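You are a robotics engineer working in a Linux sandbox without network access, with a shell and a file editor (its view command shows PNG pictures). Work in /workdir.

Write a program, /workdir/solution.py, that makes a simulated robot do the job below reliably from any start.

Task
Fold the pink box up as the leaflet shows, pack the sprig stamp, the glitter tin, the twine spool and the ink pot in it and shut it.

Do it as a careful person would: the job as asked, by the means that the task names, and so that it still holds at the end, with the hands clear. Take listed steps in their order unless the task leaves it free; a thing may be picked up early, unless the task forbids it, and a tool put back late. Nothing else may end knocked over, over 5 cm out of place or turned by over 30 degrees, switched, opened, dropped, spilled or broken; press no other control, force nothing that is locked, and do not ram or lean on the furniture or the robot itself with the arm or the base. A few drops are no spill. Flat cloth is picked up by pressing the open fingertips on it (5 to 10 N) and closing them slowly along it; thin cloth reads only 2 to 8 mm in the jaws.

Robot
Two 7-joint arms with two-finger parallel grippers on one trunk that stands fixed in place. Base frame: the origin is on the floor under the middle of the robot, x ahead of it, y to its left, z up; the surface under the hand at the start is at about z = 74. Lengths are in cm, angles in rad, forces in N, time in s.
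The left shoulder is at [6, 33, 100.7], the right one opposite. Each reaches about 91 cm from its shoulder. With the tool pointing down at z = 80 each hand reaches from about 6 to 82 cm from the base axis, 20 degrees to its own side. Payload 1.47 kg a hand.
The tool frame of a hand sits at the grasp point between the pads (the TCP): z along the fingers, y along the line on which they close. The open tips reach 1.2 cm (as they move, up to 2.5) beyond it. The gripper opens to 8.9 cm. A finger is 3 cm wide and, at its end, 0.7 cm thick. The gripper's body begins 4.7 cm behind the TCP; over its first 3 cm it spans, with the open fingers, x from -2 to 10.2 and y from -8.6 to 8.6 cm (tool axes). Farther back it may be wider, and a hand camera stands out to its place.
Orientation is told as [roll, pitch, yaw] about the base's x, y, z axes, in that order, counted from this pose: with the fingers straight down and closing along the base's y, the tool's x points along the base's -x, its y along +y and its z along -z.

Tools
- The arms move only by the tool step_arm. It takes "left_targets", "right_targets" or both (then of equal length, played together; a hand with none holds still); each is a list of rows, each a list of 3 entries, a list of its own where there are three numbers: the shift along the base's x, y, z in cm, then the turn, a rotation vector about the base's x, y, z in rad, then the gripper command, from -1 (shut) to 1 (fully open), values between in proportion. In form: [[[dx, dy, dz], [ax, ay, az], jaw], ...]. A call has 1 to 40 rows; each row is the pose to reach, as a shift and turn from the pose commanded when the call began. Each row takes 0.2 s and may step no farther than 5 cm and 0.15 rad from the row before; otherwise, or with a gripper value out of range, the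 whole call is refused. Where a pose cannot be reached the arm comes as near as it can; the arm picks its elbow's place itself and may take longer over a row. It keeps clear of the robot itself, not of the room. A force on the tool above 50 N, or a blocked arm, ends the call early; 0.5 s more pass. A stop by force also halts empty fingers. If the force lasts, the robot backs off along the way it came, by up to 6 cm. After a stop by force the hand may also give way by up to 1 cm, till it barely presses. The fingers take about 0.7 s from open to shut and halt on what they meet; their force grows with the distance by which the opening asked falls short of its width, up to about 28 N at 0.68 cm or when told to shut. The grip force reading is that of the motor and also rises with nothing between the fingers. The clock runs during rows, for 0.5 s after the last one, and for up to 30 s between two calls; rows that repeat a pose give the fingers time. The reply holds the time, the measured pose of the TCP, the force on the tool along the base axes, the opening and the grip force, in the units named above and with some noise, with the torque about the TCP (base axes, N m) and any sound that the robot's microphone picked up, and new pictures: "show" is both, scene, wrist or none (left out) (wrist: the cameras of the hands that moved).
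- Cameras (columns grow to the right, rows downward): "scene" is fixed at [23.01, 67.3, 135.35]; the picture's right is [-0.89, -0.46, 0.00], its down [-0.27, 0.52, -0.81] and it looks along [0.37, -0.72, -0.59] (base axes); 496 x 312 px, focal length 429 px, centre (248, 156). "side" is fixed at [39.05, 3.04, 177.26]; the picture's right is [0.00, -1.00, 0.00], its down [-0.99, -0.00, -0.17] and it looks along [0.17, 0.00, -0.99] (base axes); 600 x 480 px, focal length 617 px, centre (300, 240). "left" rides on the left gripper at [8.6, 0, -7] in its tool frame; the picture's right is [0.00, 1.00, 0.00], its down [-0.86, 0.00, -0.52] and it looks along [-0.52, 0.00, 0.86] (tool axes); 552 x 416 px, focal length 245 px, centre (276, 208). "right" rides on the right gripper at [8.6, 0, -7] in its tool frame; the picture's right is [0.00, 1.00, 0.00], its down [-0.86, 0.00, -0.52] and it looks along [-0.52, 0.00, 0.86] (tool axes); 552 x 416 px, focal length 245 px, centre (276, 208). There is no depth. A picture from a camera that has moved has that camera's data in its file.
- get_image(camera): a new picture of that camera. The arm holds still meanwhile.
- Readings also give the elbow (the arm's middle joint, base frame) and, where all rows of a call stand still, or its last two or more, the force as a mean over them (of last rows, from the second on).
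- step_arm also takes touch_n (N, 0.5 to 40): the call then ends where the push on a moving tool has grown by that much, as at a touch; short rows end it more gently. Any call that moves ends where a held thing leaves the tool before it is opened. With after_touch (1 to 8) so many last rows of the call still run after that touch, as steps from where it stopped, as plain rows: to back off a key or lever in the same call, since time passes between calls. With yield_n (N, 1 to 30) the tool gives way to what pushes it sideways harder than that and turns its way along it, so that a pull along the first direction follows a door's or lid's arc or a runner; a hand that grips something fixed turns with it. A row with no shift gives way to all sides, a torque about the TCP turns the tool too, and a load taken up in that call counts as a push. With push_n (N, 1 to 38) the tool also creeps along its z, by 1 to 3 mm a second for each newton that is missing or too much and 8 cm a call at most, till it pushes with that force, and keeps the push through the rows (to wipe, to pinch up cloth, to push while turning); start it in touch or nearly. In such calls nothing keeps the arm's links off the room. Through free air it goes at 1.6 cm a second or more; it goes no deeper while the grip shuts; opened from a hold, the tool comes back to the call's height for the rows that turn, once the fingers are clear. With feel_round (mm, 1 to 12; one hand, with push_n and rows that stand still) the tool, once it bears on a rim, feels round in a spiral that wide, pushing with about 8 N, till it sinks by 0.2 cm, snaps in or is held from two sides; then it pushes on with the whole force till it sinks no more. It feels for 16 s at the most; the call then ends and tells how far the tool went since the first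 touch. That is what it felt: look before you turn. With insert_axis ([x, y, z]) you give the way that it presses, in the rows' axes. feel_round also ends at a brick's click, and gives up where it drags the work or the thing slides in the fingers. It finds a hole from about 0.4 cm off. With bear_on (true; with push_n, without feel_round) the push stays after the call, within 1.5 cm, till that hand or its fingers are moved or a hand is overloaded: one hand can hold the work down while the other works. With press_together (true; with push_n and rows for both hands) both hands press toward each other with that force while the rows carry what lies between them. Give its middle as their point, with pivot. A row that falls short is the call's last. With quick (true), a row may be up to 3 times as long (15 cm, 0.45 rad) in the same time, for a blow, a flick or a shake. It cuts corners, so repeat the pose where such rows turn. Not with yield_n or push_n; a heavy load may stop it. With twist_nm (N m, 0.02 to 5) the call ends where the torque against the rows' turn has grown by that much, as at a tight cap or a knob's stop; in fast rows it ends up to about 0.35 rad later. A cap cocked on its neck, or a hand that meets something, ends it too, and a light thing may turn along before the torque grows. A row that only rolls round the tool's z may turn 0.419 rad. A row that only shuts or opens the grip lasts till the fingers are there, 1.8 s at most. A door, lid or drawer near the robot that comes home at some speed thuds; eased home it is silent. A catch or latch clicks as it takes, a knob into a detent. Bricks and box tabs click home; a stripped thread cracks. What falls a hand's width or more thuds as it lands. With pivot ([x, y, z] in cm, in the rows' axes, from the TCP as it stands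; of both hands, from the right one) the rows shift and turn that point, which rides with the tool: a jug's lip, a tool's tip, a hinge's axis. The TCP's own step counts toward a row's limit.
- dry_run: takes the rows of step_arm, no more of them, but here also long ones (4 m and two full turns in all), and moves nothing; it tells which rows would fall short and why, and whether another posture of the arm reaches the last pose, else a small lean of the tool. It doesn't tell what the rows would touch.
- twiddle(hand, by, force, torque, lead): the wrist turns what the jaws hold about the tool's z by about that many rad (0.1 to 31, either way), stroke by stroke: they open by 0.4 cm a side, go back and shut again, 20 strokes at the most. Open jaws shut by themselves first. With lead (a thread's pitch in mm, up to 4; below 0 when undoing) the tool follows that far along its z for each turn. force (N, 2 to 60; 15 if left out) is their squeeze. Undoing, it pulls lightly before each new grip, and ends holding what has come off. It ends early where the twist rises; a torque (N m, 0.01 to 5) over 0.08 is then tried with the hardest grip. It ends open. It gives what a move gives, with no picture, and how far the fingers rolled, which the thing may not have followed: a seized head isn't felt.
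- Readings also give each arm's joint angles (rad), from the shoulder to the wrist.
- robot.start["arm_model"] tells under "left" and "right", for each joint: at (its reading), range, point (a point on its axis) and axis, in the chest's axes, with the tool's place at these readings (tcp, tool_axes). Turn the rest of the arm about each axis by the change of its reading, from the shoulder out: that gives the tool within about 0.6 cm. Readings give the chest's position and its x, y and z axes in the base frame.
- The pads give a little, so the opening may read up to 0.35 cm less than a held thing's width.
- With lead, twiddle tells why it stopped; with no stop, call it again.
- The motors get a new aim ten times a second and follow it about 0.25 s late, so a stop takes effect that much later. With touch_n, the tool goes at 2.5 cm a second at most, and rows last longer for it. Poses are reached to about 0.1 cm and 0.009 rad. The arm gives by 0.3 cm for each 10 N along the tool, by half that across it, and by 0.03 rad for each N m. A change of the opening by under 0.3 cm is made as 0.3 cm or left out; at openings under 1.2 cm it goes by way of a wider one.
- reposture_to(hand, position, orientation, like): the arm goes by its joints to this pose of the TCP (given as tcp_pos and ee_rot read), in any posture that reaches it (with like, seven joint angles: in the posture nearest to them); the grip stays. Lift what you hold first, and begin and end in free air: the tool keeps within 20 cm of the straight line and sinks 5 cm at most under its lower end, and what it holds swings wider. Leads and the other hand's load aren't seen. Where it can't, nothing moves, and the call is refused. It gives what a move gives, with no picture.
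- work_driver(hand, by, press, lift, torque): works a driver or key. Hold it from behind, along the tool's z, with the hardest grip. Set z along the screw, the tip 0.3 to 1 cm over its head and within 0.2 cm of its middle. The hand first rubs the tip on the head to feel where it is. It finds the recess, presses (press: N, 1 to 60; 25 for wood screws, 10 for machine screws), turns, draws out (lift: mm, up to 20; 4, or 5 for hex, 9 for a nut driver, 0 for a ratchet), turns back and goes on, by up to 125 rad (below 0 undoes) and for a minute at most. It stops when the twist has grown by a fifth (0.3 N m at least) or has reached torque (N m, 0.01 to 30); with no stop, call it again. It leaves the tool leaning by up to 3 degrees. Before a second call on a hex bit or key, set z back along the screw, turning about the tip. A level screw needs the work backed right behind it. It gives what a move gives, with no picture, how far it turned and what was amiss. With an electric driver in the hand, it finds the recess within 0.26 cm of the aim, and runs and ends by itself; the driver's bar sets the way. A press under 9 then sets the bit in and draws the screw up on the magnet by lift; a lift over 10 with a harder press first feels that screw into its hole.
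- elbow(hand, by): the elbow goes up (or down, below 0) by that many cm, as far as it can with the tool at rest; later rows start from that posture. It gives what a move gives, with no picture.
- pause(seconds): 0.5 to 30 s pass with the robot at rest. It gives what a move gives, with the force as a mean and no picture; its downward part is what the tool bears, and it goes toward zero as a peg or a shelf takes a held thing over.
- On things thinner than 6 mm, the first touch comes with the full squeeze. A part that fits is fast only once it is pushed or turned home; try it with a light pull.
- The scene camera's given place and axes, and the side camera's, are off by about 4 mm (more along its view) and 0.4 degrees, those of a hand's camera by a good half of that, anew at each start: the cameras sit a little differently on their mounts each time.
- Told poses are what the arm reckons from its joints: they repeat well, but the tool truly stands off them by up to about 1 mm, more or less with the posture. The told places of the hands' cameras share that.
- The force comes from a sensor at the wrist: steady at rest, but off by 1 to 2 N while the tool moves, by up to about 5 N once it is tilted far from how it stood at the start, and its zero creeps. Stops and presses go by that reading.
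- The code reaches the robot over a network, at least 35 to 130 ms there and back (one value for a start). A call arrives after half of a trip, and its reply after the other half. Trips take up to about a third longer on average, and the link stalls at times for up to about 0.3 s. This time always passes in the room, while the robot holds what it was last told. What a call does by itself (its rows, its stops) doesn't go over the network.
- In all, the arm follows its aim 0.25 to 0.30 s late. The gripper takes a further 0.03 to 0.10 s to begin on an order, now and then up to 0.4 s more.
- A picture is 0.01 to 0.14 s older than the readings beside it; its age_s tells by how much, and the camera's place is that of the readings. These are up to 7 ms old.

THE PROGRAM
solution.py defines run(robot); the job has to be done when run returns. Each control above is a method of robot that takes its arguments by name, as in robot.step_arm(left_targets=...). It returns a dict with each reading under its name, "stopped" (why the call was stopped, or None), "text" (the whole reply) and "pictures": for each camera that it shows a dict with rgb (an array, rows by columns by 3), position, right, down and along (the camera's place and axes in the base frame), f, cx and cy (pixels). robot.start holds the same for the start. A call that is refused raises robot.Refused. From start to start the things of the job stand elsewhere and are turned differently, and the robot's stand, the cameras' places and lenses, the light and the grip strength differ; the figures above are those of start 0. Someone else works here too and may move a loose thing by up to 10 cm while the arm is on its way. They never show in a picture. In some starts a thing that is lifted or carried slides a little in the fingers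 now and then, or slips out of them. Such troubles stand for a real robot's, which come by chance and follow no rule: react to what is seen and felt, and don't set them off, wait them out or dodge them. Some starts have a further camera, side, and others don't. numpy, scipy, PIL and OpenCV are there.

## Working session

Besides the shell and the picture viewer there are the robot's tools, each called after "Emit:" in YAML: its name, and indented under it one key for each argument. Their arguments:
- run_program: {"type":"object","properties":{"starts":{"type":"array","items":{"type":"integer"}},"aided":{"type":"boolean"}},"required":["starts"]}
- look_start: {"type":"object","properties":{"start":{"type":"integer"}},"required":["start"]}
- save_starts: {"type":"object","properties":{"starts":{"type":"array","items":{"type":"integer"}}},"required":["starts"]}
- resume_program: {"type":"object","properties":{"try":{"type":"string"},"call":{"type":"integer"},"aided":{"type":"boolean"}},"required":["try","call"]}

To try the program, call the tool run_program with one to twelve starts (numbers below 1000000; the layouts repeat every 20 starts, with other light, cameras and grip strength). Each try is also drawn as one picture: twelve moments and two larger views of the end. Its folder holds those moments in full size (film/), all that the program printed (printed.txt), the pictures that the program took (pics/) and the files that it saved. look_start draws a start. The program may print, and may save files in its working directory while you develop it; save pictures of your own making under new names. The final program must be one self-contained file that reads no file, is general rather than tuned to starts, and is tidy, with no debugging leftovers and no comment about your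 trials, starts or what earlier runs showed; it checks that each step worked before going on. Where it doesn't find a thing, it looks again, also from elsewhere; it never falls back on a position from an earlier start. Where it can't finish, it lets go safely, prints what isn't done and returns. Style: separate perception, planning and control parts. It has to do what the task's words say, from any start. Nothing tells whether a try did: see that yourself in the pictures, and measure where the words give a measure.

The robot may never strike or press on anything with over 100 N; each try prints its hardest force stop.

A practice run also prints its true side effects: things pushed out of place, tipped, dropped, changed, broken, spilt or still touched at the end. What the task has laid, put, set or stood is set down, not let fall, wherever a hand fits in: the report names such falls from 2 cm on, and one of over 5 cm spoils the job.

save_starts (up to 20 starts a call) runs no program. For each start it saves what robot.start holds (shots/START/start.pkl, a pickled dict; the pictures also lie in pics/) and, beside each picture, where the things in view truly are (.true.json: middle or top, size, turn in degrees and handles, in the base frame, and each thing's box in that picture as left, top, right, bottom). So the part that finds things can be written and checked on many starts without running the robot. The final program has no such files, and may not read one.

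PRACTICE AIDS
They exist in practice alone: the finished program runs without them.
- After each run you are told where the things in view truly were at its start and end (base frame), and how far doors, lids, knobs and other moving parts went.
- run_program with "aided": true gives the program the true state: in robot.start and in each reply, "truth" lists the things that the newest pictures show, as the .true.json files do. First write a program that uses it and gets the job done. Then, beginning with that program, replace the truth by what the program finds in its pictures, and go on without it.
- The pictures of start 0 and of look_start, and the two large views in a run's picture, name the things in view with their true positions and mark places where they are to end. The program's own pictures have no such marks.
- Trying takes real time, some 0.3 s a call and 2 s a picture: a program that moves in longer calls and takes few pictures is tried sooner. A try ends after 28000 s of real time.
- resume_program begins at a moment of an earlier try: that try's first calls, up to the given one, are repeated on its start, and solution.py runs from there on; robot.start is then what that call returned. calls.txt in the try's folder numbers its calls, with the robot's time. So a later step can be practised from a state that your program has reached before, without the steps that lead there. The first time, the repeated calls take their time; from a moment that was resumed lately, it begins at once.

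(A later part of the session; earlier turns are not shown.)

```bash
cd /workdir; wc -l src/*; cat dev/build.sh; cat src/d_folding.py
```

```text
   241 src/a_geometry.py
   385 src/b_perception.py
   198 src/c_planning.py
   399 src/d_folding.py
   162 src/e_control.py
   121 src/f_bench.py
   136 src/g_items.py
   483 src/h_job.py
  2125 total
#!/bin/bash
# build.sh final | build.sh "dict(state=..., last=..)"
cd /workdir
cat src/*.py > solution.py
if [ "$1" != final ]; then echo -e "\nDEV = ${1:-dict()}" >> solution.py; cat dev/harness.py >> solution.py; fi
python3 -m py_compile solution.py && wc -l solution.py


# ======================================================================================
# Planning: the folds
# ======================================================================================

TO_LID, TO_FRONT, TO_ROBOT, AWAY = (0, 1), (0, -1), (-1, 0), (1, 0)
INWARD = {'near': AWAY, 'far': TO_ROBOT}
FRONT_CHAIN = ('front wall', 'wall top', 'inner wall')
WALL_V, WALL_TOP = -7.82, 4.85


def tool(box, tip, lean=0.0, toward=TO_LID, camera=AWAY, opening=0.0, pad=None, load=None):
    """A hand pose told in the box frame.

    The tool points down and leans `toward` a direction. `tip` is the middle between the finger tips
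    or, with `pad`, the pad's edge on the finger whose pad faces that way. `load` is the force that
    the work is expected to put on the tool. The wrist has the most play with the camera turned away
    from the robot.
    """
    z = box.axes @ vec(toward[0] * sin(lean), toward[1] * sin(lean), -cos(lean))
    y = unit(np.cross(z, box.axes @ vec(*camera, 0)))
    position = box.to_world(tip) - z * tip_reach(opening)
    if pad is not None:
        position = position + y * np.sign(y @ box.axes @ vec(*pad, 0)) * opening / 2
    return Pose(position, np.stack([np.cross(y, z), y, z], 1), opening,
                None if load is None else box.axes @ vec(*load))


def dwell(path, rows=2):
    return path + path[-1:] * rows


def pressing(box, spot, level, force, gaps=(3.0, 1.5, 0.7, 0.3, 0.1), **how):
    """Shut fingers land slowly on a spot at a level, and end in a push with the force."""
    level += 0.3 * sin(how.get('lean', 0))
    pushes = np.linspace(0, force, int(force / 3) + 2)[1:]
    return ([tool(box, (*spot, level + gap), **how) for gap in gaps]
            + dwell([tool(box, (*spot, level), load=(0, 0, push), **how) for push in pushes]))


def easing_off(pose, height):
    """From where a pressing hand truly is: unload first, so that nothing is dragged, then rise."""
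    return [pose, pose, shifted(pose, 0.5 * UP), shifted(pose, height * UP)]


def dragging(box, goal, v, toward):
    """One of the two hands that press on the blank and slide it: a finger grips better than the table."""
    landings = [pressing(stage, (0, v), CARD, 8, gaps=(9.0, 3.0, 1.5, 0.7, 0.3, 0.1), lean=12, toward=toward)
                for stage in [box] + slide_stages(box, goal)]
    return landings[0] + dwell([landing[-1] for landing in landings[1:]])


class Leaf:
    """Paths for the pad of one open finger against the free edge of a panel whose crease is on the table."""
    STAND_OFF = 0.6

    def __init__(self, box, hinge, outward, length, camera=AWAY, opening=OPEN, seen_from=-3.5, overlap=0.9):
        self.box, self.hinge, self.outward, self.length = box, vec(*hinge), vec(*outward), length
        self.camera, self.opening, self.seen_from, self.overlap = camera, opening, seen_from, overlap

    def pad(self, out, z, lean=2.5, press=0.0):
        return tool(self.box, (*(self.hinge + self.outward * out), z), lean, -self.outward, self.camera,
                    self.opening, -self.outward, (0, 0, press))

    def viewpoint(self):
        return self.pad(self.opening / 2 + self.seen_from, 9.0)

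    def beside(self, *heights):
        return [self.pad(self.length + self.STAND_OFF, z) for z in heights]

    def landing(self):
        return self.beside(2.0, 1.0, 0.5, 0.2) + [self.pad(self.length + self.STAND_OFF, 0.03, press=4)] * 3

    def lifting(self, floor, top, squeeze, curl):
        """The tip slides along the table into the card's edge; the pad's friction then takes it up.

        `curl` is how much the card's chord shortens on the way.
        """
        radius = self.length - squeeze
        path = dwell([self.pad(out, floor, press=2.5)
                      for out in (self.length + 0.3, self.length + 0.05, self.length - squeeze / 2, radius)], 4)
        for angle in (1, 3, 8, 14, 20, 27, (27 + top) / 2, top):
            r = radius - curl * (angle / top) ** 2
            path.append(self.pad(r * cos(angle) + 0.1 * sin(angle), floor + r * sin(angle)))
        return dwell(path)

    def against(self, angle, lean=None):
        lean = np.interp(angle, (90, 140), (2.5, 19.5)) if lean is None else lean
        if angle <= 90:
            z = max(0.3, self.length * sin(angle) - self.overlap)
            return self.pad(self.length * cos(angle) + HALF * sin(angle), z, lean)
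        r = self.length - 1.0
        return self.pad(r * cos(angle) + HALF * sin(angle), HALF + r * sin(angle) - HALF * cos(angle), lean)

    def folding(self, end):
        return dwell(self.beside(3.0, 1.0, 0.4) + [self.against(angle) for angle in [*range(10, int(end), 10), end]])

    def leaving(self, end):
        if end < 130:
            return [self.against(angle) for angle in (95, 80, 65, 50)] + self.beside(3.0, 8.0)
        return ([self.against(angle, 20) for angle in (140, 125, 110, 95)]
                + [self.pad(1.5, self.length + 0.3, 15), self.pad(1.5, 9.0, 10)])


def ear_leaf(box, side, end):
    u, sign, length = (10.9, -1, 5.68) if end == 'front' else (11.95, 1, 5.18)
    return Leaf(box, (SIDES[side] * u, sign * 7.82), (0, sign), length, INWARD[side])


def lid_leaf(box, name):
    if name == 'flap':
        return Leaf(box, (0, 27.97), TO_LID, 3.7, AWAY, 4.0, seen_from=7.5, overlap=1.5)
    s = SIDES[name.split()[0]]
    return Leaf(box, (s * 8.2, 23.8), (s, 0), 3.7, TO_LID, 5.0, overlap=1.4)


class Side:
    """A side is raised by pushing on the outer edge of its upright front ear."""

    def __init__(self, box, name):
        self.box, self.s = box, SIDES[name]
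        self.start = box[name + ' side'] if box[name + ' side'] > 30 else 0.0
        self.along = 4.7 if self.start and name == 'far' else 3.2

    def at(self, angle, out=4.35, along=None, push=0.0):
        radial, normal = vec(self.s * cos(angle), 0, sin(angle)), vec(-self.s * sin(angle), 0, cos(angle))
        tip = vec(self.s * 8.65, WALL_V, HALF) + radial * out + normal * (along or self.along)
        return tool(self.box, tip, 12, TO_LID, TO_LID, OPEN, (-self.s, 0), radial * push)

    def viewpoint(self):
        return shifted(self.at(self.start, 5.1 + self.start / 40), 4.5 * UP)

    def raising(self):
        start, force = self.start, 3.0 if self.start else 5.0
        approach = [self.at(start, 6.0), self.at(start, 5.0)] if start else [self.at(0, 5.1), self.at(0, 4.6)]
        return dwell([self.viewpoint()] + approach + [
            self.at(angle, 4.25, push=force * min(1, 0.2 + (angle - start) / 40))
            for angle in [start, start + 4, *np.arange(start + 10, 88, 10), 90, 91]])

    def leaving(self):
        return [self.at(angle) for angle in (85, 75, 65, 55, 48)] + [self.at(48, 5.5), self.at(60, 8.0)]


def on_back_ears(box, z, force=0.0, swing=22.0, roll=0.0):
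    """Open fingers, the near one on its back ear. The far one is swung toward the lid and rolled up."""
    pad, camera = (cos(swing), sin(swing)), (-sin(swing), cos(swing))
    return tool(box, (-5.0, 7.82, z), roll, pad, camera, OPEN, pad, (0, 0, force))


def taking_near_side(box):
    stages = [(6, 0), (5, 0), (4.7, 0), (4.5, 0), (4.35, 3), (4.3, 6), (4.2, 8)]
    return dwell([on_back_ears(box, z, force) for z, force in stages])


def taking_both_sides(box):
    """The far finger swings over its ear and rolls down on it. So rolled, the near finger does not curl."""
    turns = [(22, 2), (22, 4), (15, 4), (7, 4), (0, 4), (0, 1), (0, -2), (0, -5), (0, -8)]
    return dwell([on_back_ears(box, 4.2, 8, *turn) for turn in turns]
                 + [on_back_ears(box, z, force, 0, -8) for z, force in ((4.1, 14), (4.0, 20), (3.9, 24))])


def finger_depth(lean, facing, corners):
    """How far the finger's (sideways, upward) corners stand out from its tip against a face's normal."""
    sideways, upward = vec(cos(lean), sin(lean)), vec(-sin(lean), cos(lean))
    return max(-(a * sideways + b * upward) @ facing for a, b in corners)


ONE_FINGER = ((0, 0), (0.7, 0), (1.37, 0.85))
SHUT_FINGERS = ONE_FINGER + tuple((-a, b) for a, b in ONE_FINGER)


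def chain(*angles):
    return dict(zip(FRONT_CHAIN, map(float, angles)))


class FrontWall:
    """Paths in the (v, z) plane that roll the front wall, the wall top and the inner wall in."""
    PINCH_Z = 0.65

    def __init__(self, box):
        self.box = box
        self.leaf = Leaf(box, (0, -8.15), TO_FRONT, 9.5)
        self.angles = [max(0.0, box[name]) for name in FRONT_CHAIN]
        self.edge_v, self.edge_height = self.on_inner_wall(self.angles, 4.3)
        self.curl = self.angles[1] + self.angles[2]

    @staticmethod
    def on_inner_wall(angles, along, lean=0.0, corners=None):
        """A point of the inner wall or, with a finger's corners, the tip that touches its outer face there."""
        turned = np.cumsum(angles)
        point = vec(-8.15, HALF) + vec(4.5, 0.68, along) @ np.stack([-cos(turned), sin(turned)], 1)
        facing = vec(-sin(turned[2]), -cos(turned[2]))
        return point + facing * (HALF + finger_depth(lean, facing, corners)) if corners else point

    def viewpoint(self):
        return tool(self.box, (0, -14.0, 12.0), 16, opening=OPEN)

    def coaxing(self, angles):
        """The pad, just under the free edge, bends the three creases until the front wall keeps a slope."""
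        path = []
        for angle in angles:
            turned = 2.4 * angle
            v, z = self.on_inner_wall((angle, 0.8 * angle, 0.6 * angle), 4.3 if turned <= 90 else 3.3)
            out = -8.15 - v + HALF * sin(turned) - 0.3 * max(0, 1 - turned / 90)
            path.append(self.leaf.pad(out, max(0.3, z - (turned <= 90))))
        return path

    def coaxing_up(self):
        return dwell([self.leaf.pad(10.3, z) for z in (5.0, 1.0, 0.4)]
                     + self.coaxing((0, 3, 6, 10, 14, 18, 22, 26, 30, 35, 40)))

    def coaxing_off(self):
        return self.coaxing((30, 22)) + [self.leaf.pad(10.3, 4.5), self.leaf.pad(11.5, 9.0)]

    def uncurling(self):
        """A pad hooks the free edge of a curled inner wall and draws it out from over the front ears."""
        path = []
        for share in np.linspace(1, 0, 10):
            angles = vec(*self.angles) * (share, 0.4 + 0.6 * share, 0.4 + 0.6 * share)
            v, z = self.on_inner_wall(angles, 4.3 if angles.sum() > 90 else 3.3)
            path.append(tool(self.box, (0, v + HALF, z - (angles.sum() > 90)), opening=OPEN, pad=TO_FRONT))
        inside = shifted(path[0], self.box.axes @ (0, 2.5, 0))
        return dwell([at_height(inside, 12), inside] + path)

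    def shut_on(self, angles):
        turned = sum(angles)
        lean = np.interp(turned, (150, 200, 240), (15, 12, 0))
        if turned < 70:
            v, z = self.on_inner_wall(angles, 4.3) + (-0.85 - HALF * sin(turned), -2.0)
        else:
            v, z = self.on_inner_wall(angles, np.interp(turned, (90, 180, 270), (2.7, 3.1, 3.9)), lean, SHUT_FINGERS)
        return tool(self.box, (0, v, max(z, 0.25)), lean)

    def rolling(self):
        """Shut fingers push the chain over and down into the tray, which sets its three creases."""
        wall, top, inner = self.angles
        strained = vec(min(1.5 * top + 12, 91), min(1.3 * inner + 9, 60))
        stages = [(angle, *(vec(top, inner) + (strained - (top, inner)) * np.clip((angle - wall) / 25, 0, 1)))
                  for angle in np.arange(wall - 7, 91, 7)]
        stages += [(91, angle, strained[1]) for angle in np.arange(strained[0], 91, 12)]
        stages += [(91, 91, angle) for angle in (*np.arange(strained[1], 70, 11), 74, 78, 82)]
        path = [self.shut_on(stage) for stage in stages]
        outside = shifted(path[0], self.box.axes @ (0, -3, 0))
        return dwell([at_height(outside, 12)] * 4 + [outside] + path)

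    def rolling_off(self):
        return [self.shut_on((91, 91, 78)), tool(self.box, (0, -4, 2)), tool(self.box, (0, -4, 8), 10),
                tool(self.box, (0, -10, 11), 10)]

    def _inner_pad(self, point, lean, opening):
        return tool(self.box, (4.5, *point), lean, TO_LID, AWAY, opening, TO_FRONT)

    def pinching(self):
        """The outer finger stands the front wall up; the inner one then draws the inner wall down to it."""
        def pushing(angle, opening=6.2):
            point = vec(-8.15, HALF) + 3.3 * vec(-cos(angle), sin(angle)) - HALF * vec(sin(angle), cos(angle))
            return self._inner_pad(point + opening * vec(cos(25), sin(25)), 25, opening)

        angles = np.linspace(np.clip(self.angles[0] - 10, 15, 75), 90, 7)
        path = [pushing(angle, opening) for angle, opening in zip(angles, np.linspace(8.4, 6.2, 7))]
        outside = shifted(path[0], self.box.axes @ (0, -1.8, 0))
        path = [shifted(outside, 8 * UP)] * 3 + [outside] + dwell(path)
        path += [pushing(90, opening) for opening in (5.6, 5.0, 4.4, 4.4)]
        for angle in (50, 56, 62, 62, 68, 74, 79, 79, 79):
            lean = min(25, 0.33 * (166 - 2 * angle))
            point = self.on_inner_wall((90, angle, angle), np.interp(angle, (60, 79), (3.1, 4.3)), lean, ONE_FINGER)
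            path.append(self._inner_pad(point, lean, (point[0] + 8.3) / cos(lean)))
        for opening in (2.0, 1.6, 1.25, 0.6):
            width = max(opening, 1)
            path += [self._inner_pad((width - 8.3, self.PINCH_Z), 0, width)._replace(opening=opening)] * 4
        return path

    def astride(self, opening, z=PINCH_Z):
        return tool(self.box, (4.5, WALL_V, z), opening=max(opening, 1))._replace(opening=opening)

    def locking(self):
        """The other hand leans in beside the pinch and presses on the wall top."""
        return pressing(self.box, (-6.0, -7.55), WALL_TOP + 0.1, 30, gaps=(5.0, 2.0, 0.9, 0.5, 0.2), lean=35,
                        toward=(sin(40), -cos(40)), camera=TO_FRONT)

    def helping_to_lock(self):
        return [self.astride(0, 8)] * 5 + pressing(self.box, (4.5, WALL_V), WALL_TOP + 0.1, 25)


def on_front_wall(box, opening, z=1.8, rock=0.0):
    """Fingers astride the finished front wall, with the tray rocked about its back crease."""
    dv, dz = WALL_V - 8.17, z - HALF
    tip = (0, 8.17 + dv * cos(rock) + dz * sin(rock), HALF - dv * sin(rock) + dz * cos(rock))
    return tool(box, tip, rock, TO_FRONT, opening=1.0)._replace(opening=opening)


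def wedge(box, tip, lean=45.0, load=None, camera=AWAY, opening=OPEN):
    """The open hand leans in from beyond the lid; the tip is that of its lower finger."""
    return tool(box, tip, lean, TO_FRONT, camera, opening, TO_FRONT, load)


def prying(box, name):
    """For a wing or the flap: the way under it while the lid floats, the way up and the way out."""
    if name == 'flap':
        def at(out, z, lean=45, opening=OPEN):
            return wedge(box, (0, 27.97 + out, z), lean, opening=opening)

        def arc(*angles):
            return [at(2.7 * cos(a) + HALF, 2.7 * sin(a), np.interp(a, (35, 65), (45, 35)),
                       np.interp(a, (55, 85), (OPEN, 5.5))) for a in angles]

        return ([at(6, 8), at(6, 2), at(6, 0.8), at(2.3, 0.8)], arc(*range(35, 116, 8)),
                arc(95, 75, 55) + [at(2.8, 1.4, 35), at(4.5, 1.2, 35), at(4.5, 6, 35)])

    def at(out, z, v=24.3):
        side = name.split()[0]
        return wedge(box, (SIDES[side] * (9.75 + out), v, z), camera=INWARD[side])

    return ([at(2.5, 8, 29), at(2.5, 2, 29), at(2.5, 0.8, 29), at(2.5, 0.8)],
            [at(3.1 * cos(a) + HALF, 3.1 * sin(a) - 1.4) for a in (50, 58, 66, 74, 82)],
            [at(2.8, 0.9), at(4.3, 1.2), at(4.3, 6, 28)])


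def on_lid(back, lid, along, off=HALF):
    """The (v, z) of a point that lies off the lid's outer face, for angles of the back wall and the lid."""
    turned = back + lid
    return (vec(8.17, HALF) + 4.5 * vec(cos(back), sin(back)) + along * vec(cos(turned), sin(turned))
            + off * vec(sin(turned), -cos(turned)))


def under_lid(box, back, along=13.6):
    return wedge(box, (0, *on_lid(back, 0, along)))


class Closing:
    """Poses that shut the box. `slope` is the lid's angle above the level, once the back wall stands."""
    GUARD_LEAN = 52

    def __init__(self, box):
        self.box = box

    def guard(self, v, z):
        """The front hand on or before the front wall, leaning clear of the flap."""
        return tool(self.box, (0, v, z), self.GUARD_LEAN)

    def holding(self, force):
        return pressing(self.box, (0, -7.2), WALL_TOP + HALF, force, lean=self.GUARD_LEAN)

    def swinging(self):
        """The lid hand's way from behind the lid to where it caps the back wall.

        A lid whose crease is still stiff takes the back wall up with it; a creased one does not.
        """
        if self.box['lid'] < 20:
            path = [self.behind_lid(angle, 0) for angle in range(30, 91, 5)]
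            path += dwell([self.behind_lid(90, angle) for angle in range(5, 31, 5)]) + [self.cap(48, 1.4)]
        else:
            path = [self.behind_lid(30, 0)] + [shifted(self.cap(48), self.box.axes @ (0, gap, -min(gap / 4, 1)))
                                               for gap in np.arange(12, 1, -1.0)]
        return dwell(path + [self.cap(43, 0.8)])

    def behind_lid(self, back, lid, along=13.5, lean=55):
        """The upper finger's outer face on the lid."""
        facing = vec(-sin(back + lid), -cos(back + lid))
        point = on_lid(back, lid, along, HALF + finger_depth(lean, facing, ONE_FINGER))
        return wedge(self.box, (0, *(point + OPEN * vec(cos(lean), -sin(lean)))), lean)

    def cap(self, slope, gap=0.0, force=0.0):
        """The lower finger behind the back wall, the upper one on the lid."""
        corner = on_lid(90, 0, 0, 0)
        tip = vec(corner[0] + HALF + gap, 3.3)
        rise = (corner - tip) @ vec(sin(slope), cos(slope)) - 0.1
        return wedge(self.box, (0, *tip), slope + np.degrees(np.arcsin(rise / OPEN)), (0, force, 0))

    def on_flap(self, slope, flap, along=None, lean=25, force=0.0):
        """Shut fingers on the flap's outer face, and always above the front wall."""
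        crease, turned = on_lid(88, 92 - slope, 15.3, 0), 180 - slope + flap
        direction = vec(cos(turned), sin(turned))
        along = min(along or np.interp(flap, (45, 99), (3.5, 2.8)), (5.75 - crease[1]) / min(direction[1], -0.01))
        tip = crease + along * direction + HALF * vec(sin(turned), -cos(turned)) - 0.7 * vec(cos(lean), sin(lean))
        return tool(self.box, (0, *tip), lean, load=(0, -force, 0))


SLOTS = {'sprig stamp': (3.5, 2.9), 'glitter tin': (-3.7, 2.9), 'ink pot': (3.6, -2.8), 'twine spool': (-3.6, -2.8)}


def in_tray(box, item):
    u, v, _ = box.to_box(item.position)
    return abs(u) < 8.5 and abs(v) < 8.0


def free_slot(box, item, others):
    """The item's own slot or, where another item lies there, the roomiest one."""
    def room(slot):
        return min([np.linalg.norm(box.to_box(other.position)[:2] - slot) for other in others] + [5.0])

    return max([SLOTS[item.name], *SLOTS.values()], key=room)


def packing_place(box, room):
    """Far enough from the table's edge that items can be carried round the lid over the table."""
    square = work_place(box, room)
    return square.having({'x': max(square['x'], min(room.edge + 20, room.leaflet.origin[0] - 13))})
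```

```bash
cd /workdir; cat src/h_job.py
```

```text
class Folder:
    """The steps of the leaflet. Each looks at the box first, so that it can be taken up again."""
    SIDE_STATES = [sweep(name + ' side', 96) for name in SIDES]
    CHAIN_STATES = [chain(wall, curl, curl) for wall in range(0, 91, 10) for curl in range(0, 91, 9)]
    TRAY = {**chain(90, 90, 90), 'near side': 90.0, 'far side': 90.0}

    def __init__(self, bench, carrier):
        self.bench, self.arms, self.carrier = bench, bench.arms, carrier

    @property
    def box(self):
        return self.bench.box

    def square_up(self, *choices, place=work_place):
        """Surveys the table, clears the work zone, and slides the box to its place unless it lies there."""
        bench = self.bench
        for slack in (1.0, 1.0, 1.5, 2.0, 2.5):
            bench.survey(*choices)
            goal = place(self.box, bench.room)
            if not bench.packed and place is work_place:
                self.carrier.clear_for(goal)
            if all(abs(goal[name] - self.box[name]) < limit * slack
                   for name, limit in (('x', 0.8), ('y', 2.0), ('yaw', 3.0))):
                return
            if slack > 2:
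                raise Setback('the box does not follow the fingers')
            if self.box['front wall'] > 80:
                self.slide_tray(goal)
            else:
                self.slide_blank(goal)
            bench.box = goal

    def slide_blank(self, goal):
        bench = self.bench
        spots = {bench.front_hand: (-2.0, TO_LID), bench.lid_hand: (19.0, TO_FRONT)}
        for hand, spot in spots.items():
            bench.travel(hand, dragging(self.box, goal, *spot)[0])
        bench.look(bench.front_hand, drift=1.0)
        self.arms.move_both({hand: dragging(self.box, goal, *spot) for hand, spot in spots.items()})
        self.arms.move_both({hand: easing_off(self.arms.pose(hand), 8) for hand in HANDS})

    def grip_front_wall(self):
        bench, hand = self.bench, self.bench.front_hand
        bench.travel(hand, on_front_wall(self.box, 4, 12))
        bench.look(hand)
        self.arms.move(hand, [on_front_wall(self.box, opening, z) for opening, z in (
            (3, 8), (3, 6), (3, 4), (3, 1.8), (1.6, 1.8), (1.6, 1.8))] + [on_front_wall(self.box, 0.25)] * 4)
        if not 0.6 < self.arms.pose(hand).opening < 1.5:
            raise Setback('the fingers did not close on the front wall')

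    def free_front_wall(self):
        self.arms.move(self.bench.front_hand, [on_front_wall(self.box, 3)] * 3 + [on_front_wall(self.box, 3, 9)])

    def slide_tray(self, goal):
        self.grip_front_wall()
        self.arms.move(self.bench.front_hand,
                       dwell([on_front_wall(stage, 0.25) for stage in slide_stages(self.box, goal)]))
        self.bench.box = goal
        self.free_front_wall()

    def prepare(self):
        self.square_up()
        for hand in HANDS:
            self.bench.calibrate(hand)

    def hold_base(self, hand, v, force):
        how = {'lean': 35, 'toward': TO_FRONT if v > 0 else TO_LID}
        self.bench.travel(hand, tool(self.box, (0, v, 8), **how))
        self.bench.look(hand)
        self.arms.move(hand, pressing(self.box, (0, v), CARD, force, **how))
        self.check_push(hand, force)

    def check_push(self, hand, force):
        if self.arms.strain(hand)[2] < 0.45 * force:
            raise Setback(f'the {hand} hand found nothing to press on')

    def lift_edge(self, hand, leaf, top, squeeze, curl):
        self.arms.glide({hand: leaf.beside(9.0, 4.0)})
        self.arms.move(hand, leaf.landing())
        floor = self.arms.pose(hand).position[2] - leaf.pad(0, 0).position[2]
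        self.arms.move(hand, leaf.lifting(np.clip(floor, -0.15, 0.2), top, squeeze, curl))

    def overfold(self, hand, leaf, angle, seconds):
        """Card springs back to about six tenths of the angle at which it was held."""
        self.arms.move(hand, leaf.beside(9.0) + leaf.folding(angle))
        if seconds:
            self.arms.wait(seconds)
        self.arms.move(hand, leaf.leaving(angle))

    def fold_ears(self):
        bench = self.bench
        self.square_up(*(sweep(f'{side} {end} ear') for side in SIDES for end in ('front', 'back')))
        for end, worker, holder, v in (('front', bench.front_hand, bench.lid_hand, 7),
                                       ('back', bench.lid_hand, bench.front_hand, -7)):
            self.hold_base(holder, v, 20)
            for side in SIDES:
                self.fold_ear(worker, side, end)
            bench.travel(worker, tool(self.box, (0, -3 * v, 14), opening=OPEN))
            bench.let_up(holder)
            bench.travel(holder, tool(self.box, (0, 3 * v, 14), opening=OPEN))

    def fold_ear(self, hand, side, end):
        name, angle = f'{side} {end} ear', 152.0
        for attempt in range(6):
            self.bench.travel(hand, ear_leaf(self.box, side, end).viewpoint())
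            self.bench.look(hand, sweep(name))
            if self.box[name] > 82 - 2 * attempt:
                return
            if attempt == 5:
                raise Setback(f'the {name} does not stand')
            leaf = ear_leaf(self.box, side, end)
            if self.box[name] < 15:
                self.lift_edge(hand, leaf, 35, 0.45 + 0.15 * attempt, -0.2)
                self.arms.move(hand, leaf.beside(3.0, 0.4))
            elif self.box[name] > 70:
                angle = min(angle + 8, 166)
            self.overfold(hand, leaf, angle, 12)
            self.bench.expect({name: 90.0})

    def raise_side(self, name):
        bench, hand = self.bench, self.bench.front_hand
        bench.travel(hand, Side(self.box, name).viewpoint())
        bench.look(hand, sweep(name + ' side', 88))
        side = Side(self.box, name)
        self.arms.move(hand, side.raising())
        bench.expect({name + ' side': 90.0})
        return side

    def crease_sides(self):
        for name in SIDES:
            if self.box[name + ' side'] < 40:
                side = self.raise_side(name)
                self.arms.wait(8)
                self.arms.move(self.bench.front_hand, side.leaving())
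                self.bench.expect({name + ' side': 53.0})

    def look_at_front_wall(self):
        self.bench.travel(self.bench.front_hand, FrontWall(self.box).viewpoint())
        self.bench.look(self.bench.front_hand, *self.SIDE_STATES, self.CHAIN_STATES, drift=0.3)
        return FrontWall(self.box)

    def loosen_front_wall(self):
        """Gets the inner wall's edge off the table, which takes a firm hold on the base."""
        arms, hand = self.arms, self.bench.front_hand
        lifts = [(0.55, 1.1), (0.6, 1.7), (0.7, 2.2), (0.8, 1.0), (0.6, 2.6), (0.9, 1.7)]
        while (wall := self.look_at_front_wall()).edge_height < 2.8:
            if not lifts:
                raise Setback('the front wall does not come off the table')
            self.lift_edge(hand, wall.leaf, 40, *lifts.pop(0))
            arms.wait(1)
            arms.move(hand, wall.coaxing_up())
            arms.wait(4)
            arms.move(hand, wall.coaxing_off())
            self.bench.expect(chain(25, 10, 2))

    def uncurl_front_wall(self):
        """After a failed try the inner wall hangs over the front ears, where the fingers have to go."""
        for _ in range(2):
            wall = FrontWall(self.box)
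            if wall.edge_v < -10.3:
                return
            path = wall.uncurling()
            self.arms.move(self.bench.front_hand, path)
            self.arms.wait(10)
            self.arms.move(self.bench.front_hand, path[-3:1:-1] + path[1::-1])
            self.look_at_front_wall()

    def hold_sides_up(self):
        """The sides spring back, so the lid hand ends up pressing on both back ears."""
        bench, arms, front, back = self.bench, self.arms, self.bench.front_hand, self.bench.lid_hand
        self.raise_side('near')
        bench.let_up(back, 8)
        bench.travel(back, tool(self.box, (0, 20, 14), opening=OPEN))
        bench.travel(back, tool(self.box, (0, 20, 14), camera=TO_LID, opening=OPEN))
        bench.travel(back, on_back_ears(self.box, 8))
        bench.look(back, sweep('near side', 96), sweep('far side', 88))
        if self.box['near side'] < 78 or self.box['far side'] < 35:
            raise Setback('a side did not come up')
        seen = self.box
        arms.move(back, taking_near_side(seen))
        self.check_push(back, 6)
        bench.let_up(front)
        self.raise_side('far')
        arms.move(back, taking_both_sides(seen))
        self.check_push(back, 20)
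        bench.let_up(front)

    def roll_front_wall(self):
        """Pushes the front wall over until its inner wall stays curled toward the tray."""
        arms, hand = self.arms, self.bench.front_hand
        for _ in range(4):
            wall = self.look_at_front_wall()
            if not self.sides_stand():
                raise Setback('a side has got away')
            if wall.curl > 75:
                return
            arms.move(hand, wall.rolling())
            arms.wait(10)
            arms.move(hand, wall.rolling_off())
            self.bench.expect(chain(51, 45, 50))
        raise Setback('the inner wall does not curl over')

    def pinch_front_wall(self):
        """The pinch traps the front ears, which frees the lid hand."""
        bench, arms = self.bench, self.arms
        wall = FrontWall(self.box)
        arms.move(bench.front_hand, wall.pinching())
        for _ in range(3):
            if arms.pose(bench.front_hand).opening > 1.4:
                arms.move(bench.front_hand, [wall.astride(2.0)] * 3 + [wall.astride(0.0)] * 8)
        if not 0.7 < arms.pose(bench.front_hand).opening < 2.2:
            raise Setback('the fingers did not close on the front wall')
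        bench.expect(self.TRAY)
        bench.let_up(bench.lid_hand, 8)

    def lock_tabs(self):
        """Presses on the wall top. The pinch is eased meanwhile, so that the tabs can sink into their slots."""
        bench, arms, front, back = self.bench, self.arms, self.bench.front_hand, self.bench.lid_hand
        wall, arms.sounds = FrontWall(self.box), ''
        aside = shifted(wall.locking()[0], self.box.axes @ (0, 22, 2))
        bench.travel(back, shifted(arms.aim[back], self.box.axes @ (0, 10, 2)))
        bench.travel(back, aside)
        arms.move(back, wall.locking())
        for opening in (1.4, 0.6, 1.4, 0.6, 1.4):
            arms.bear_down(back, 38)
            arms.move(front, [wall.astride(opening)] * 4)
            if opening > 1 and self.tabs_clicked():
                break
        arms.bear_down(back, 36)
        arms.move(front, [wall.astride(3)] * 3 + [wall.astride(3, 9)])
        if not self.tabs_clicked():
            arms.move(front, wall.helping_to_lock())
            bench.let_up(front, 5)
        bench.let_up(back, 5)
        arms.glide({back: [aside]})
        bench.rest(back)

    def tabs_clicked(self):
        return self.arms.sounds.count('click') >= 2

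    def sides_stand(self):
        return min(self.box[name + ' side'] for name in SIDES) > 74

    def tray_stands(self):
        wall = self.look_at_front_wall()
        return self.sides_stand() and self.box['front wall'] > 68 and sum(wall.angles) > 205

    def close_tray(self):
        self.square_up(*self.SIDE_STATES, self.CHAIN_STATES)
        if self.box['front wall'] < 65 or not self.tray_stands():
            self.hold_base(self.bench.lid_hand, 6, 25)
            self.crease_sides()
            self.loosen_front_wall()
            self.uncurl_front_wall()
            self.hold_sides_up()
            self.roll_front_wall()
            self.pinch_front_wall()
            self.lock_tabs()
            if not self.tray_stands():
                raise Setback('the inner wall has sprung out')
        self.bench.expect(self.TRAY)

    def float_lid(self):
        """Rocking the tray toward the lid sets the back crease a little, so that the lid floats."""
        bench, hand = self.bench, self.bench.front_hand
        for top in (38, 42, 46, None):
            if self.box['back wall'] > 6:
                return
            if top is None:
                raise Setback('the lid does not float')
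            self.grip_front_wall()
            rocks = list(np.linspace(0, top, 11))
            self.arms.move(hand, dwell([on_front_wall(self.box, 0.25, rock=rock) for rock in rocks]))
            self.arms.wait(4)
            self.arms.move(hand, dwell([on_front_wall(self.box, 0.25, rock=rock) for rock in reversed(rocks)]))
            self.free_front_wall()
            bench.expect({'back wall': 9.0})
            bench.survey(sweep('back wall', 24))

    def fold_lid_leaves(self):
        targets = {'far wing': (161.0, 12, 88), 'near wing': (161.0, 12, 88), 'flap': (114.0, 0, 47)}
        self.square_up(sweep('back wall', 24), *map(sweep, targets))
        self.float_lid()
        for name, target in targets.items():
            self.fold_lid_leaf(name, *target)

    def fold_lid_leaf(self, name, angle, seconds, enough):
        """One hand gets under the leaf; the other presses the lid flat, which pries the leaf up."""
        bench, arms, front, back = self.bench, self.arms, self.bench.front_hand, self.bench.lid_hand
        bench.travel(front, tool(self.box, (0, 18, 6), 35))
        floating, flat = self.box['back wall'], self.box[name] < 47
        if flat:
            bench.travel(back, prying(self.box, name)[0][0])
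            bench.look(back, sweep('back wall', 24))
            arms.move(back, dwell(prying(self.box, name)[0], 1))
        arms.move(front, pressing(self.box, (0, 18), CARD, 25, gaps=(3.5, 2.5, 1.8, 1.2, 0.7, 0.3), lean=35))
        bench.expect({'back wall': 0.0, 'base': floating})
        try:
            self.check_push(front, 25)
            if flat:
                _, up, out = prying(self.box, name)
                arms.move(back, dwell(up, 12))
                arms.move(back, out)
                bench.expect({name: 45.0})
            for attempt in range(4):
                bench.travel(back, lid_leaf(self.box, name).viewpoint())
                bench.look(back, sweep(name), sweep('base', 24), drift=0.25)
                if self.box[name] > enough - attempt:
                    break
                if self.box[name] < 15 or attempt == 3:
                    raise Setback(f'the {name} does not come up')
                self.overfold(back, lid_leaf(self.box, name), angle + 3 * attempt, seconds)
                bench.expect({name: (0.58 if seconds else 0.48) * angle})
        finally:
            bench.expect({'back wall': floating, 'base': 0.0})
        bench.let_up(front, 5)

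    def raise_back_wall(self):
        bench, arms, hand = self.bench, self.arms, self.bench.lid_hand
        self.square_up(sweep('back wall', 88), place=packing_place)
        if self.box['back wall'] < 34:
            self.grip_front_wall()
            bench.travel(hand, wedge(self.box, (0, 34, 9)))
            arms.move(hand, [wedge(self.box, (0, v, 0.9)) for v in (34, 26.4)]
                      + dwell([under_lid(self.box, angle) for angle in range(6, 102, 5)]))
            arms.wait(12)
            arms.move(hand, [under_lid(self.box, angle) for angle in range(93, 36, -8)] + [under_lid(self.box, 37, 22)])
            self.free_front_wall()
            bench.expect({'back wall': 45.0})
            bench.survey(sweep('back wall', 88))
        if self.box['back wall'] < 34:
            raise Setback('the back wall does not stay up')


class Closer:
    """Shuts the lid: one hand guides the back wall and the lid, the other tucks the flap in."""

    def __init__(self, bench, folder):
        self.bench, self.arms, self.folder = bench, bench.arms, folder
        self.tuck, self.tries = 98.0, 0
        self.states = [{'back wall': float(back), 'lid': float(lid)}
                       for back in range(32, 97, 8) for lid in range(0, 97, 8)]

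    def lid_slope(self):
        return 180 - self.bench.box['back wall'] - self.bench.box['lid']

    def is_shut(self):
        """Judged from above first, and then from close beside the box."""
        bench, hand = self.bench, self.bench.front_hand
        bench.survey(self.states, sweep('flap'))
        if self.lid_slope() > 25:
            return False
        bench.expect({'back wall': 87.0, 'lid': 93.0, 'flap': 85.0})
        bench.travel(hand, Pose(bench.box.origin + (-6, 0, 15), orientation(15 * HANDS[hand]), OPEN))
        bench.look(hand, sweep('lid', 96, 64), sweep('back wall', 96, 72), sweep('flap'))
        bench.rest(hand)
        return bench.box['back wall'] > 78 and self.lid_slope() < 5

    def shut(self):
        if self.tries and self.is_shut():
            return
        self.tries += 1
        self.folder.square_up(self.states, sweep('flap'), place=packing_place)
        self.bring_lid_over()
        self.tuck_flap()
        self.press_home()
        self.arms.wait(5)
        if not self.is_shut():
            self.tuck += 3
            raise Setback('the lid has not stayed shut')

    def bring_lid_over(self):
        bench, arms, front, back = self.bench, self.arms, self.bench.front_hand, self.bench.lid_hand
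        bench.travel(front, tool(bench.box, (0, -8, 11), 42))
        bench.look(front, self.states)
        plan = Closing(bench.box)
        arms.move(front, plan.holding(26))
        self.folder.check_push(front, 26)
        bench.travel(back, plan.behind_lid(30, 0, 22))
        arms.move(back, plan.swinging())
        held = arms.pose(front)._replace(opening=0.0)
        arms.move(front, [held] + [plan.guard(v, z) for v, z in (
            (-7.2, 5.5), (-7.2, 5.8), (-8.6, 5.7), (-9.2, 4.2), (-9.2, 2.7))])
        arms.move(back, dwell([plan.cap(slope) for slope in (35, 30, 25, 21, 19)]))
        arms.move(front, dwell([plan.guard(v, 2.7) for v in (-8.9, -8.6, -8.4)]))
        arms.move(front, [plan.guard(-11, 2.7), plan.on_flap(19, 35, 8), plan.on_flap(19, 0, 6)])
        bench.expect({'back wall': 90.0, 'lid': 71.0})

    def tuck_flap(self):
        bench, front, back = self.bench, self.bench.front_hand, self.bench.lid_hand
        bench.look(front, sweep('lid', 88, 48), sweep('flap'), drift=0.1)
        if abs(bench.box['back wall'] + bench.box['lid'] - 161) > 9:
            raise Setback('the lid has not come down')
        plan = Closing(bench.box)
        stages = [(19, flap, 25) for flap in (15, 30, 38, 45, 52, 60, 68, 76, 84, 90, 94, self.tuck, self.tuck)]
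        stages += [(17, self.tuck, 28), (15, self.tuck, 31), (13, self.tuck - 1, 34), (11, self.tuck - 2, 34)]
        forces = [np.interp(flap, (45, 100), (0, 8)) + (slope < 19) for slope, flap, _ in stages]
        self.arms.move_both({
            front: dwell([plan.on_flap(slope, flap, lean=lean, force=force)
                          for (slope, flap, lean), force in zip(stages, forces)]),
            back: dwell([plan.cap(slope, force=0.8 * force) for (slope, _, _), force in zip(stages, forces)])})
        pose = self.arms.aim[front]
        self.arms.move_both({front: [shifted(pose, bench.box.axes @ shift) for shift in (
            (0, -1.5, 0.2), (0, -4, 0.5), (0, -8, 4))], back: [plan.cap(11)] * 3})
        bench.expect({'back wall': 87.0, 'lid': 83.0, 'flap': 90.0})

    def press_home(self):
        bench, arms, back = self.bench, self.arms, self.bench.lid_hand
        bench.look(bench.front_hand, sweep('lid', 88, 48), sweep('flap'), drift=0.1)
        if bench.box['flap'] < 55:
            raise Setback('the flap has not gone in')
        plan = Closing(bench.box)
        arms.move(back, dwell([plan.cap(slope) for slope in (9, 7, 5, 3, 1.5, 0, -1.5)]))
        arms.wait(8)
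        pose = arms.aim[back]
        arms.move(back, [shifted(pose, bench.box.axes @ shift) for shift in ((0, 0.5, 0.3), (0, 0.5, 0.3), (0, 1, 10))])
        bench.expect({'back wall': 88.0, 'lid': 92.0})


# ======================================================================================
# The job
# ======================================================================================

class Job:
    def __init__(self, robot):
        self.setbacks = (Setback, robot.Refused)
        self.bench = Bench(robot)
        self.carrier = Carrier(self.bench)
        self.folder = Folder(self.bench, self.carrier)
        self.closer = Closer(self.bench, self.folder)

    def steps(self):
        """Each step with the number of attempts that it gets."""
        return [('lay the blank square', self.folder.prepare, 8),
                ('fold the ears up', self.folder.fold_ears, 4),
                ('raise the sides and roll the front wall in', self.folder.close_tray, 4),
                ('fold the wings and the flap up', self.folder.fold_lid_leaves, 5),
                ('raise the back wall', self.folder.raise_back_wall, 4),
                ('pack the items', self.carrier.pack, 10),
                ('shut the lid', self.closer.shut, 4)]

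    def withdraw(self):
        """Lets go of everything and draws each low hand back along its fingers."""
        arms = self.bench.arms
        for _ in range(2):
            try:
                self.carrier.let_go()
                paths = {}
                for hand in HANDS:
                    pose = arms.pose(hand)
                    if 0.3 < pose.opening < 3:
                        pose = pose._replace(opening=3.0)
                    back = -pose.rotation[:, 2] * 9 * (pose.position[2] < TABLE_Z + 25)
                    paths[hand] = [pose] * 3 + [shifted(pose, back * share) for share in (0.1, 0.4, 0.7, 1)]
                arms.move_both(paths)
                self.bench.rest(*HANDS)
                return
            except self.setbacks as trouble:
                print(f'While drawing back: {trouble}')

    def attempt(self, title, step, attempts):
        for _ in range(attempts):
            try:
                step()
                return True
            except self.setbacks as trouble:
                print(f'Could not {title} yet: {trouble}')
                self.withdraw()
        return False

    def run(self):
        steps = self.steps()
        for index, step in enumerate(steps):
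            if not self.attempt(*step):
                print('Not done: ' + '; '.join(title for title, _, _ in steps[index:]))
                return
        print('The box is folded, packed and shut.')


def run(robot):
    Job(robot).run()
```

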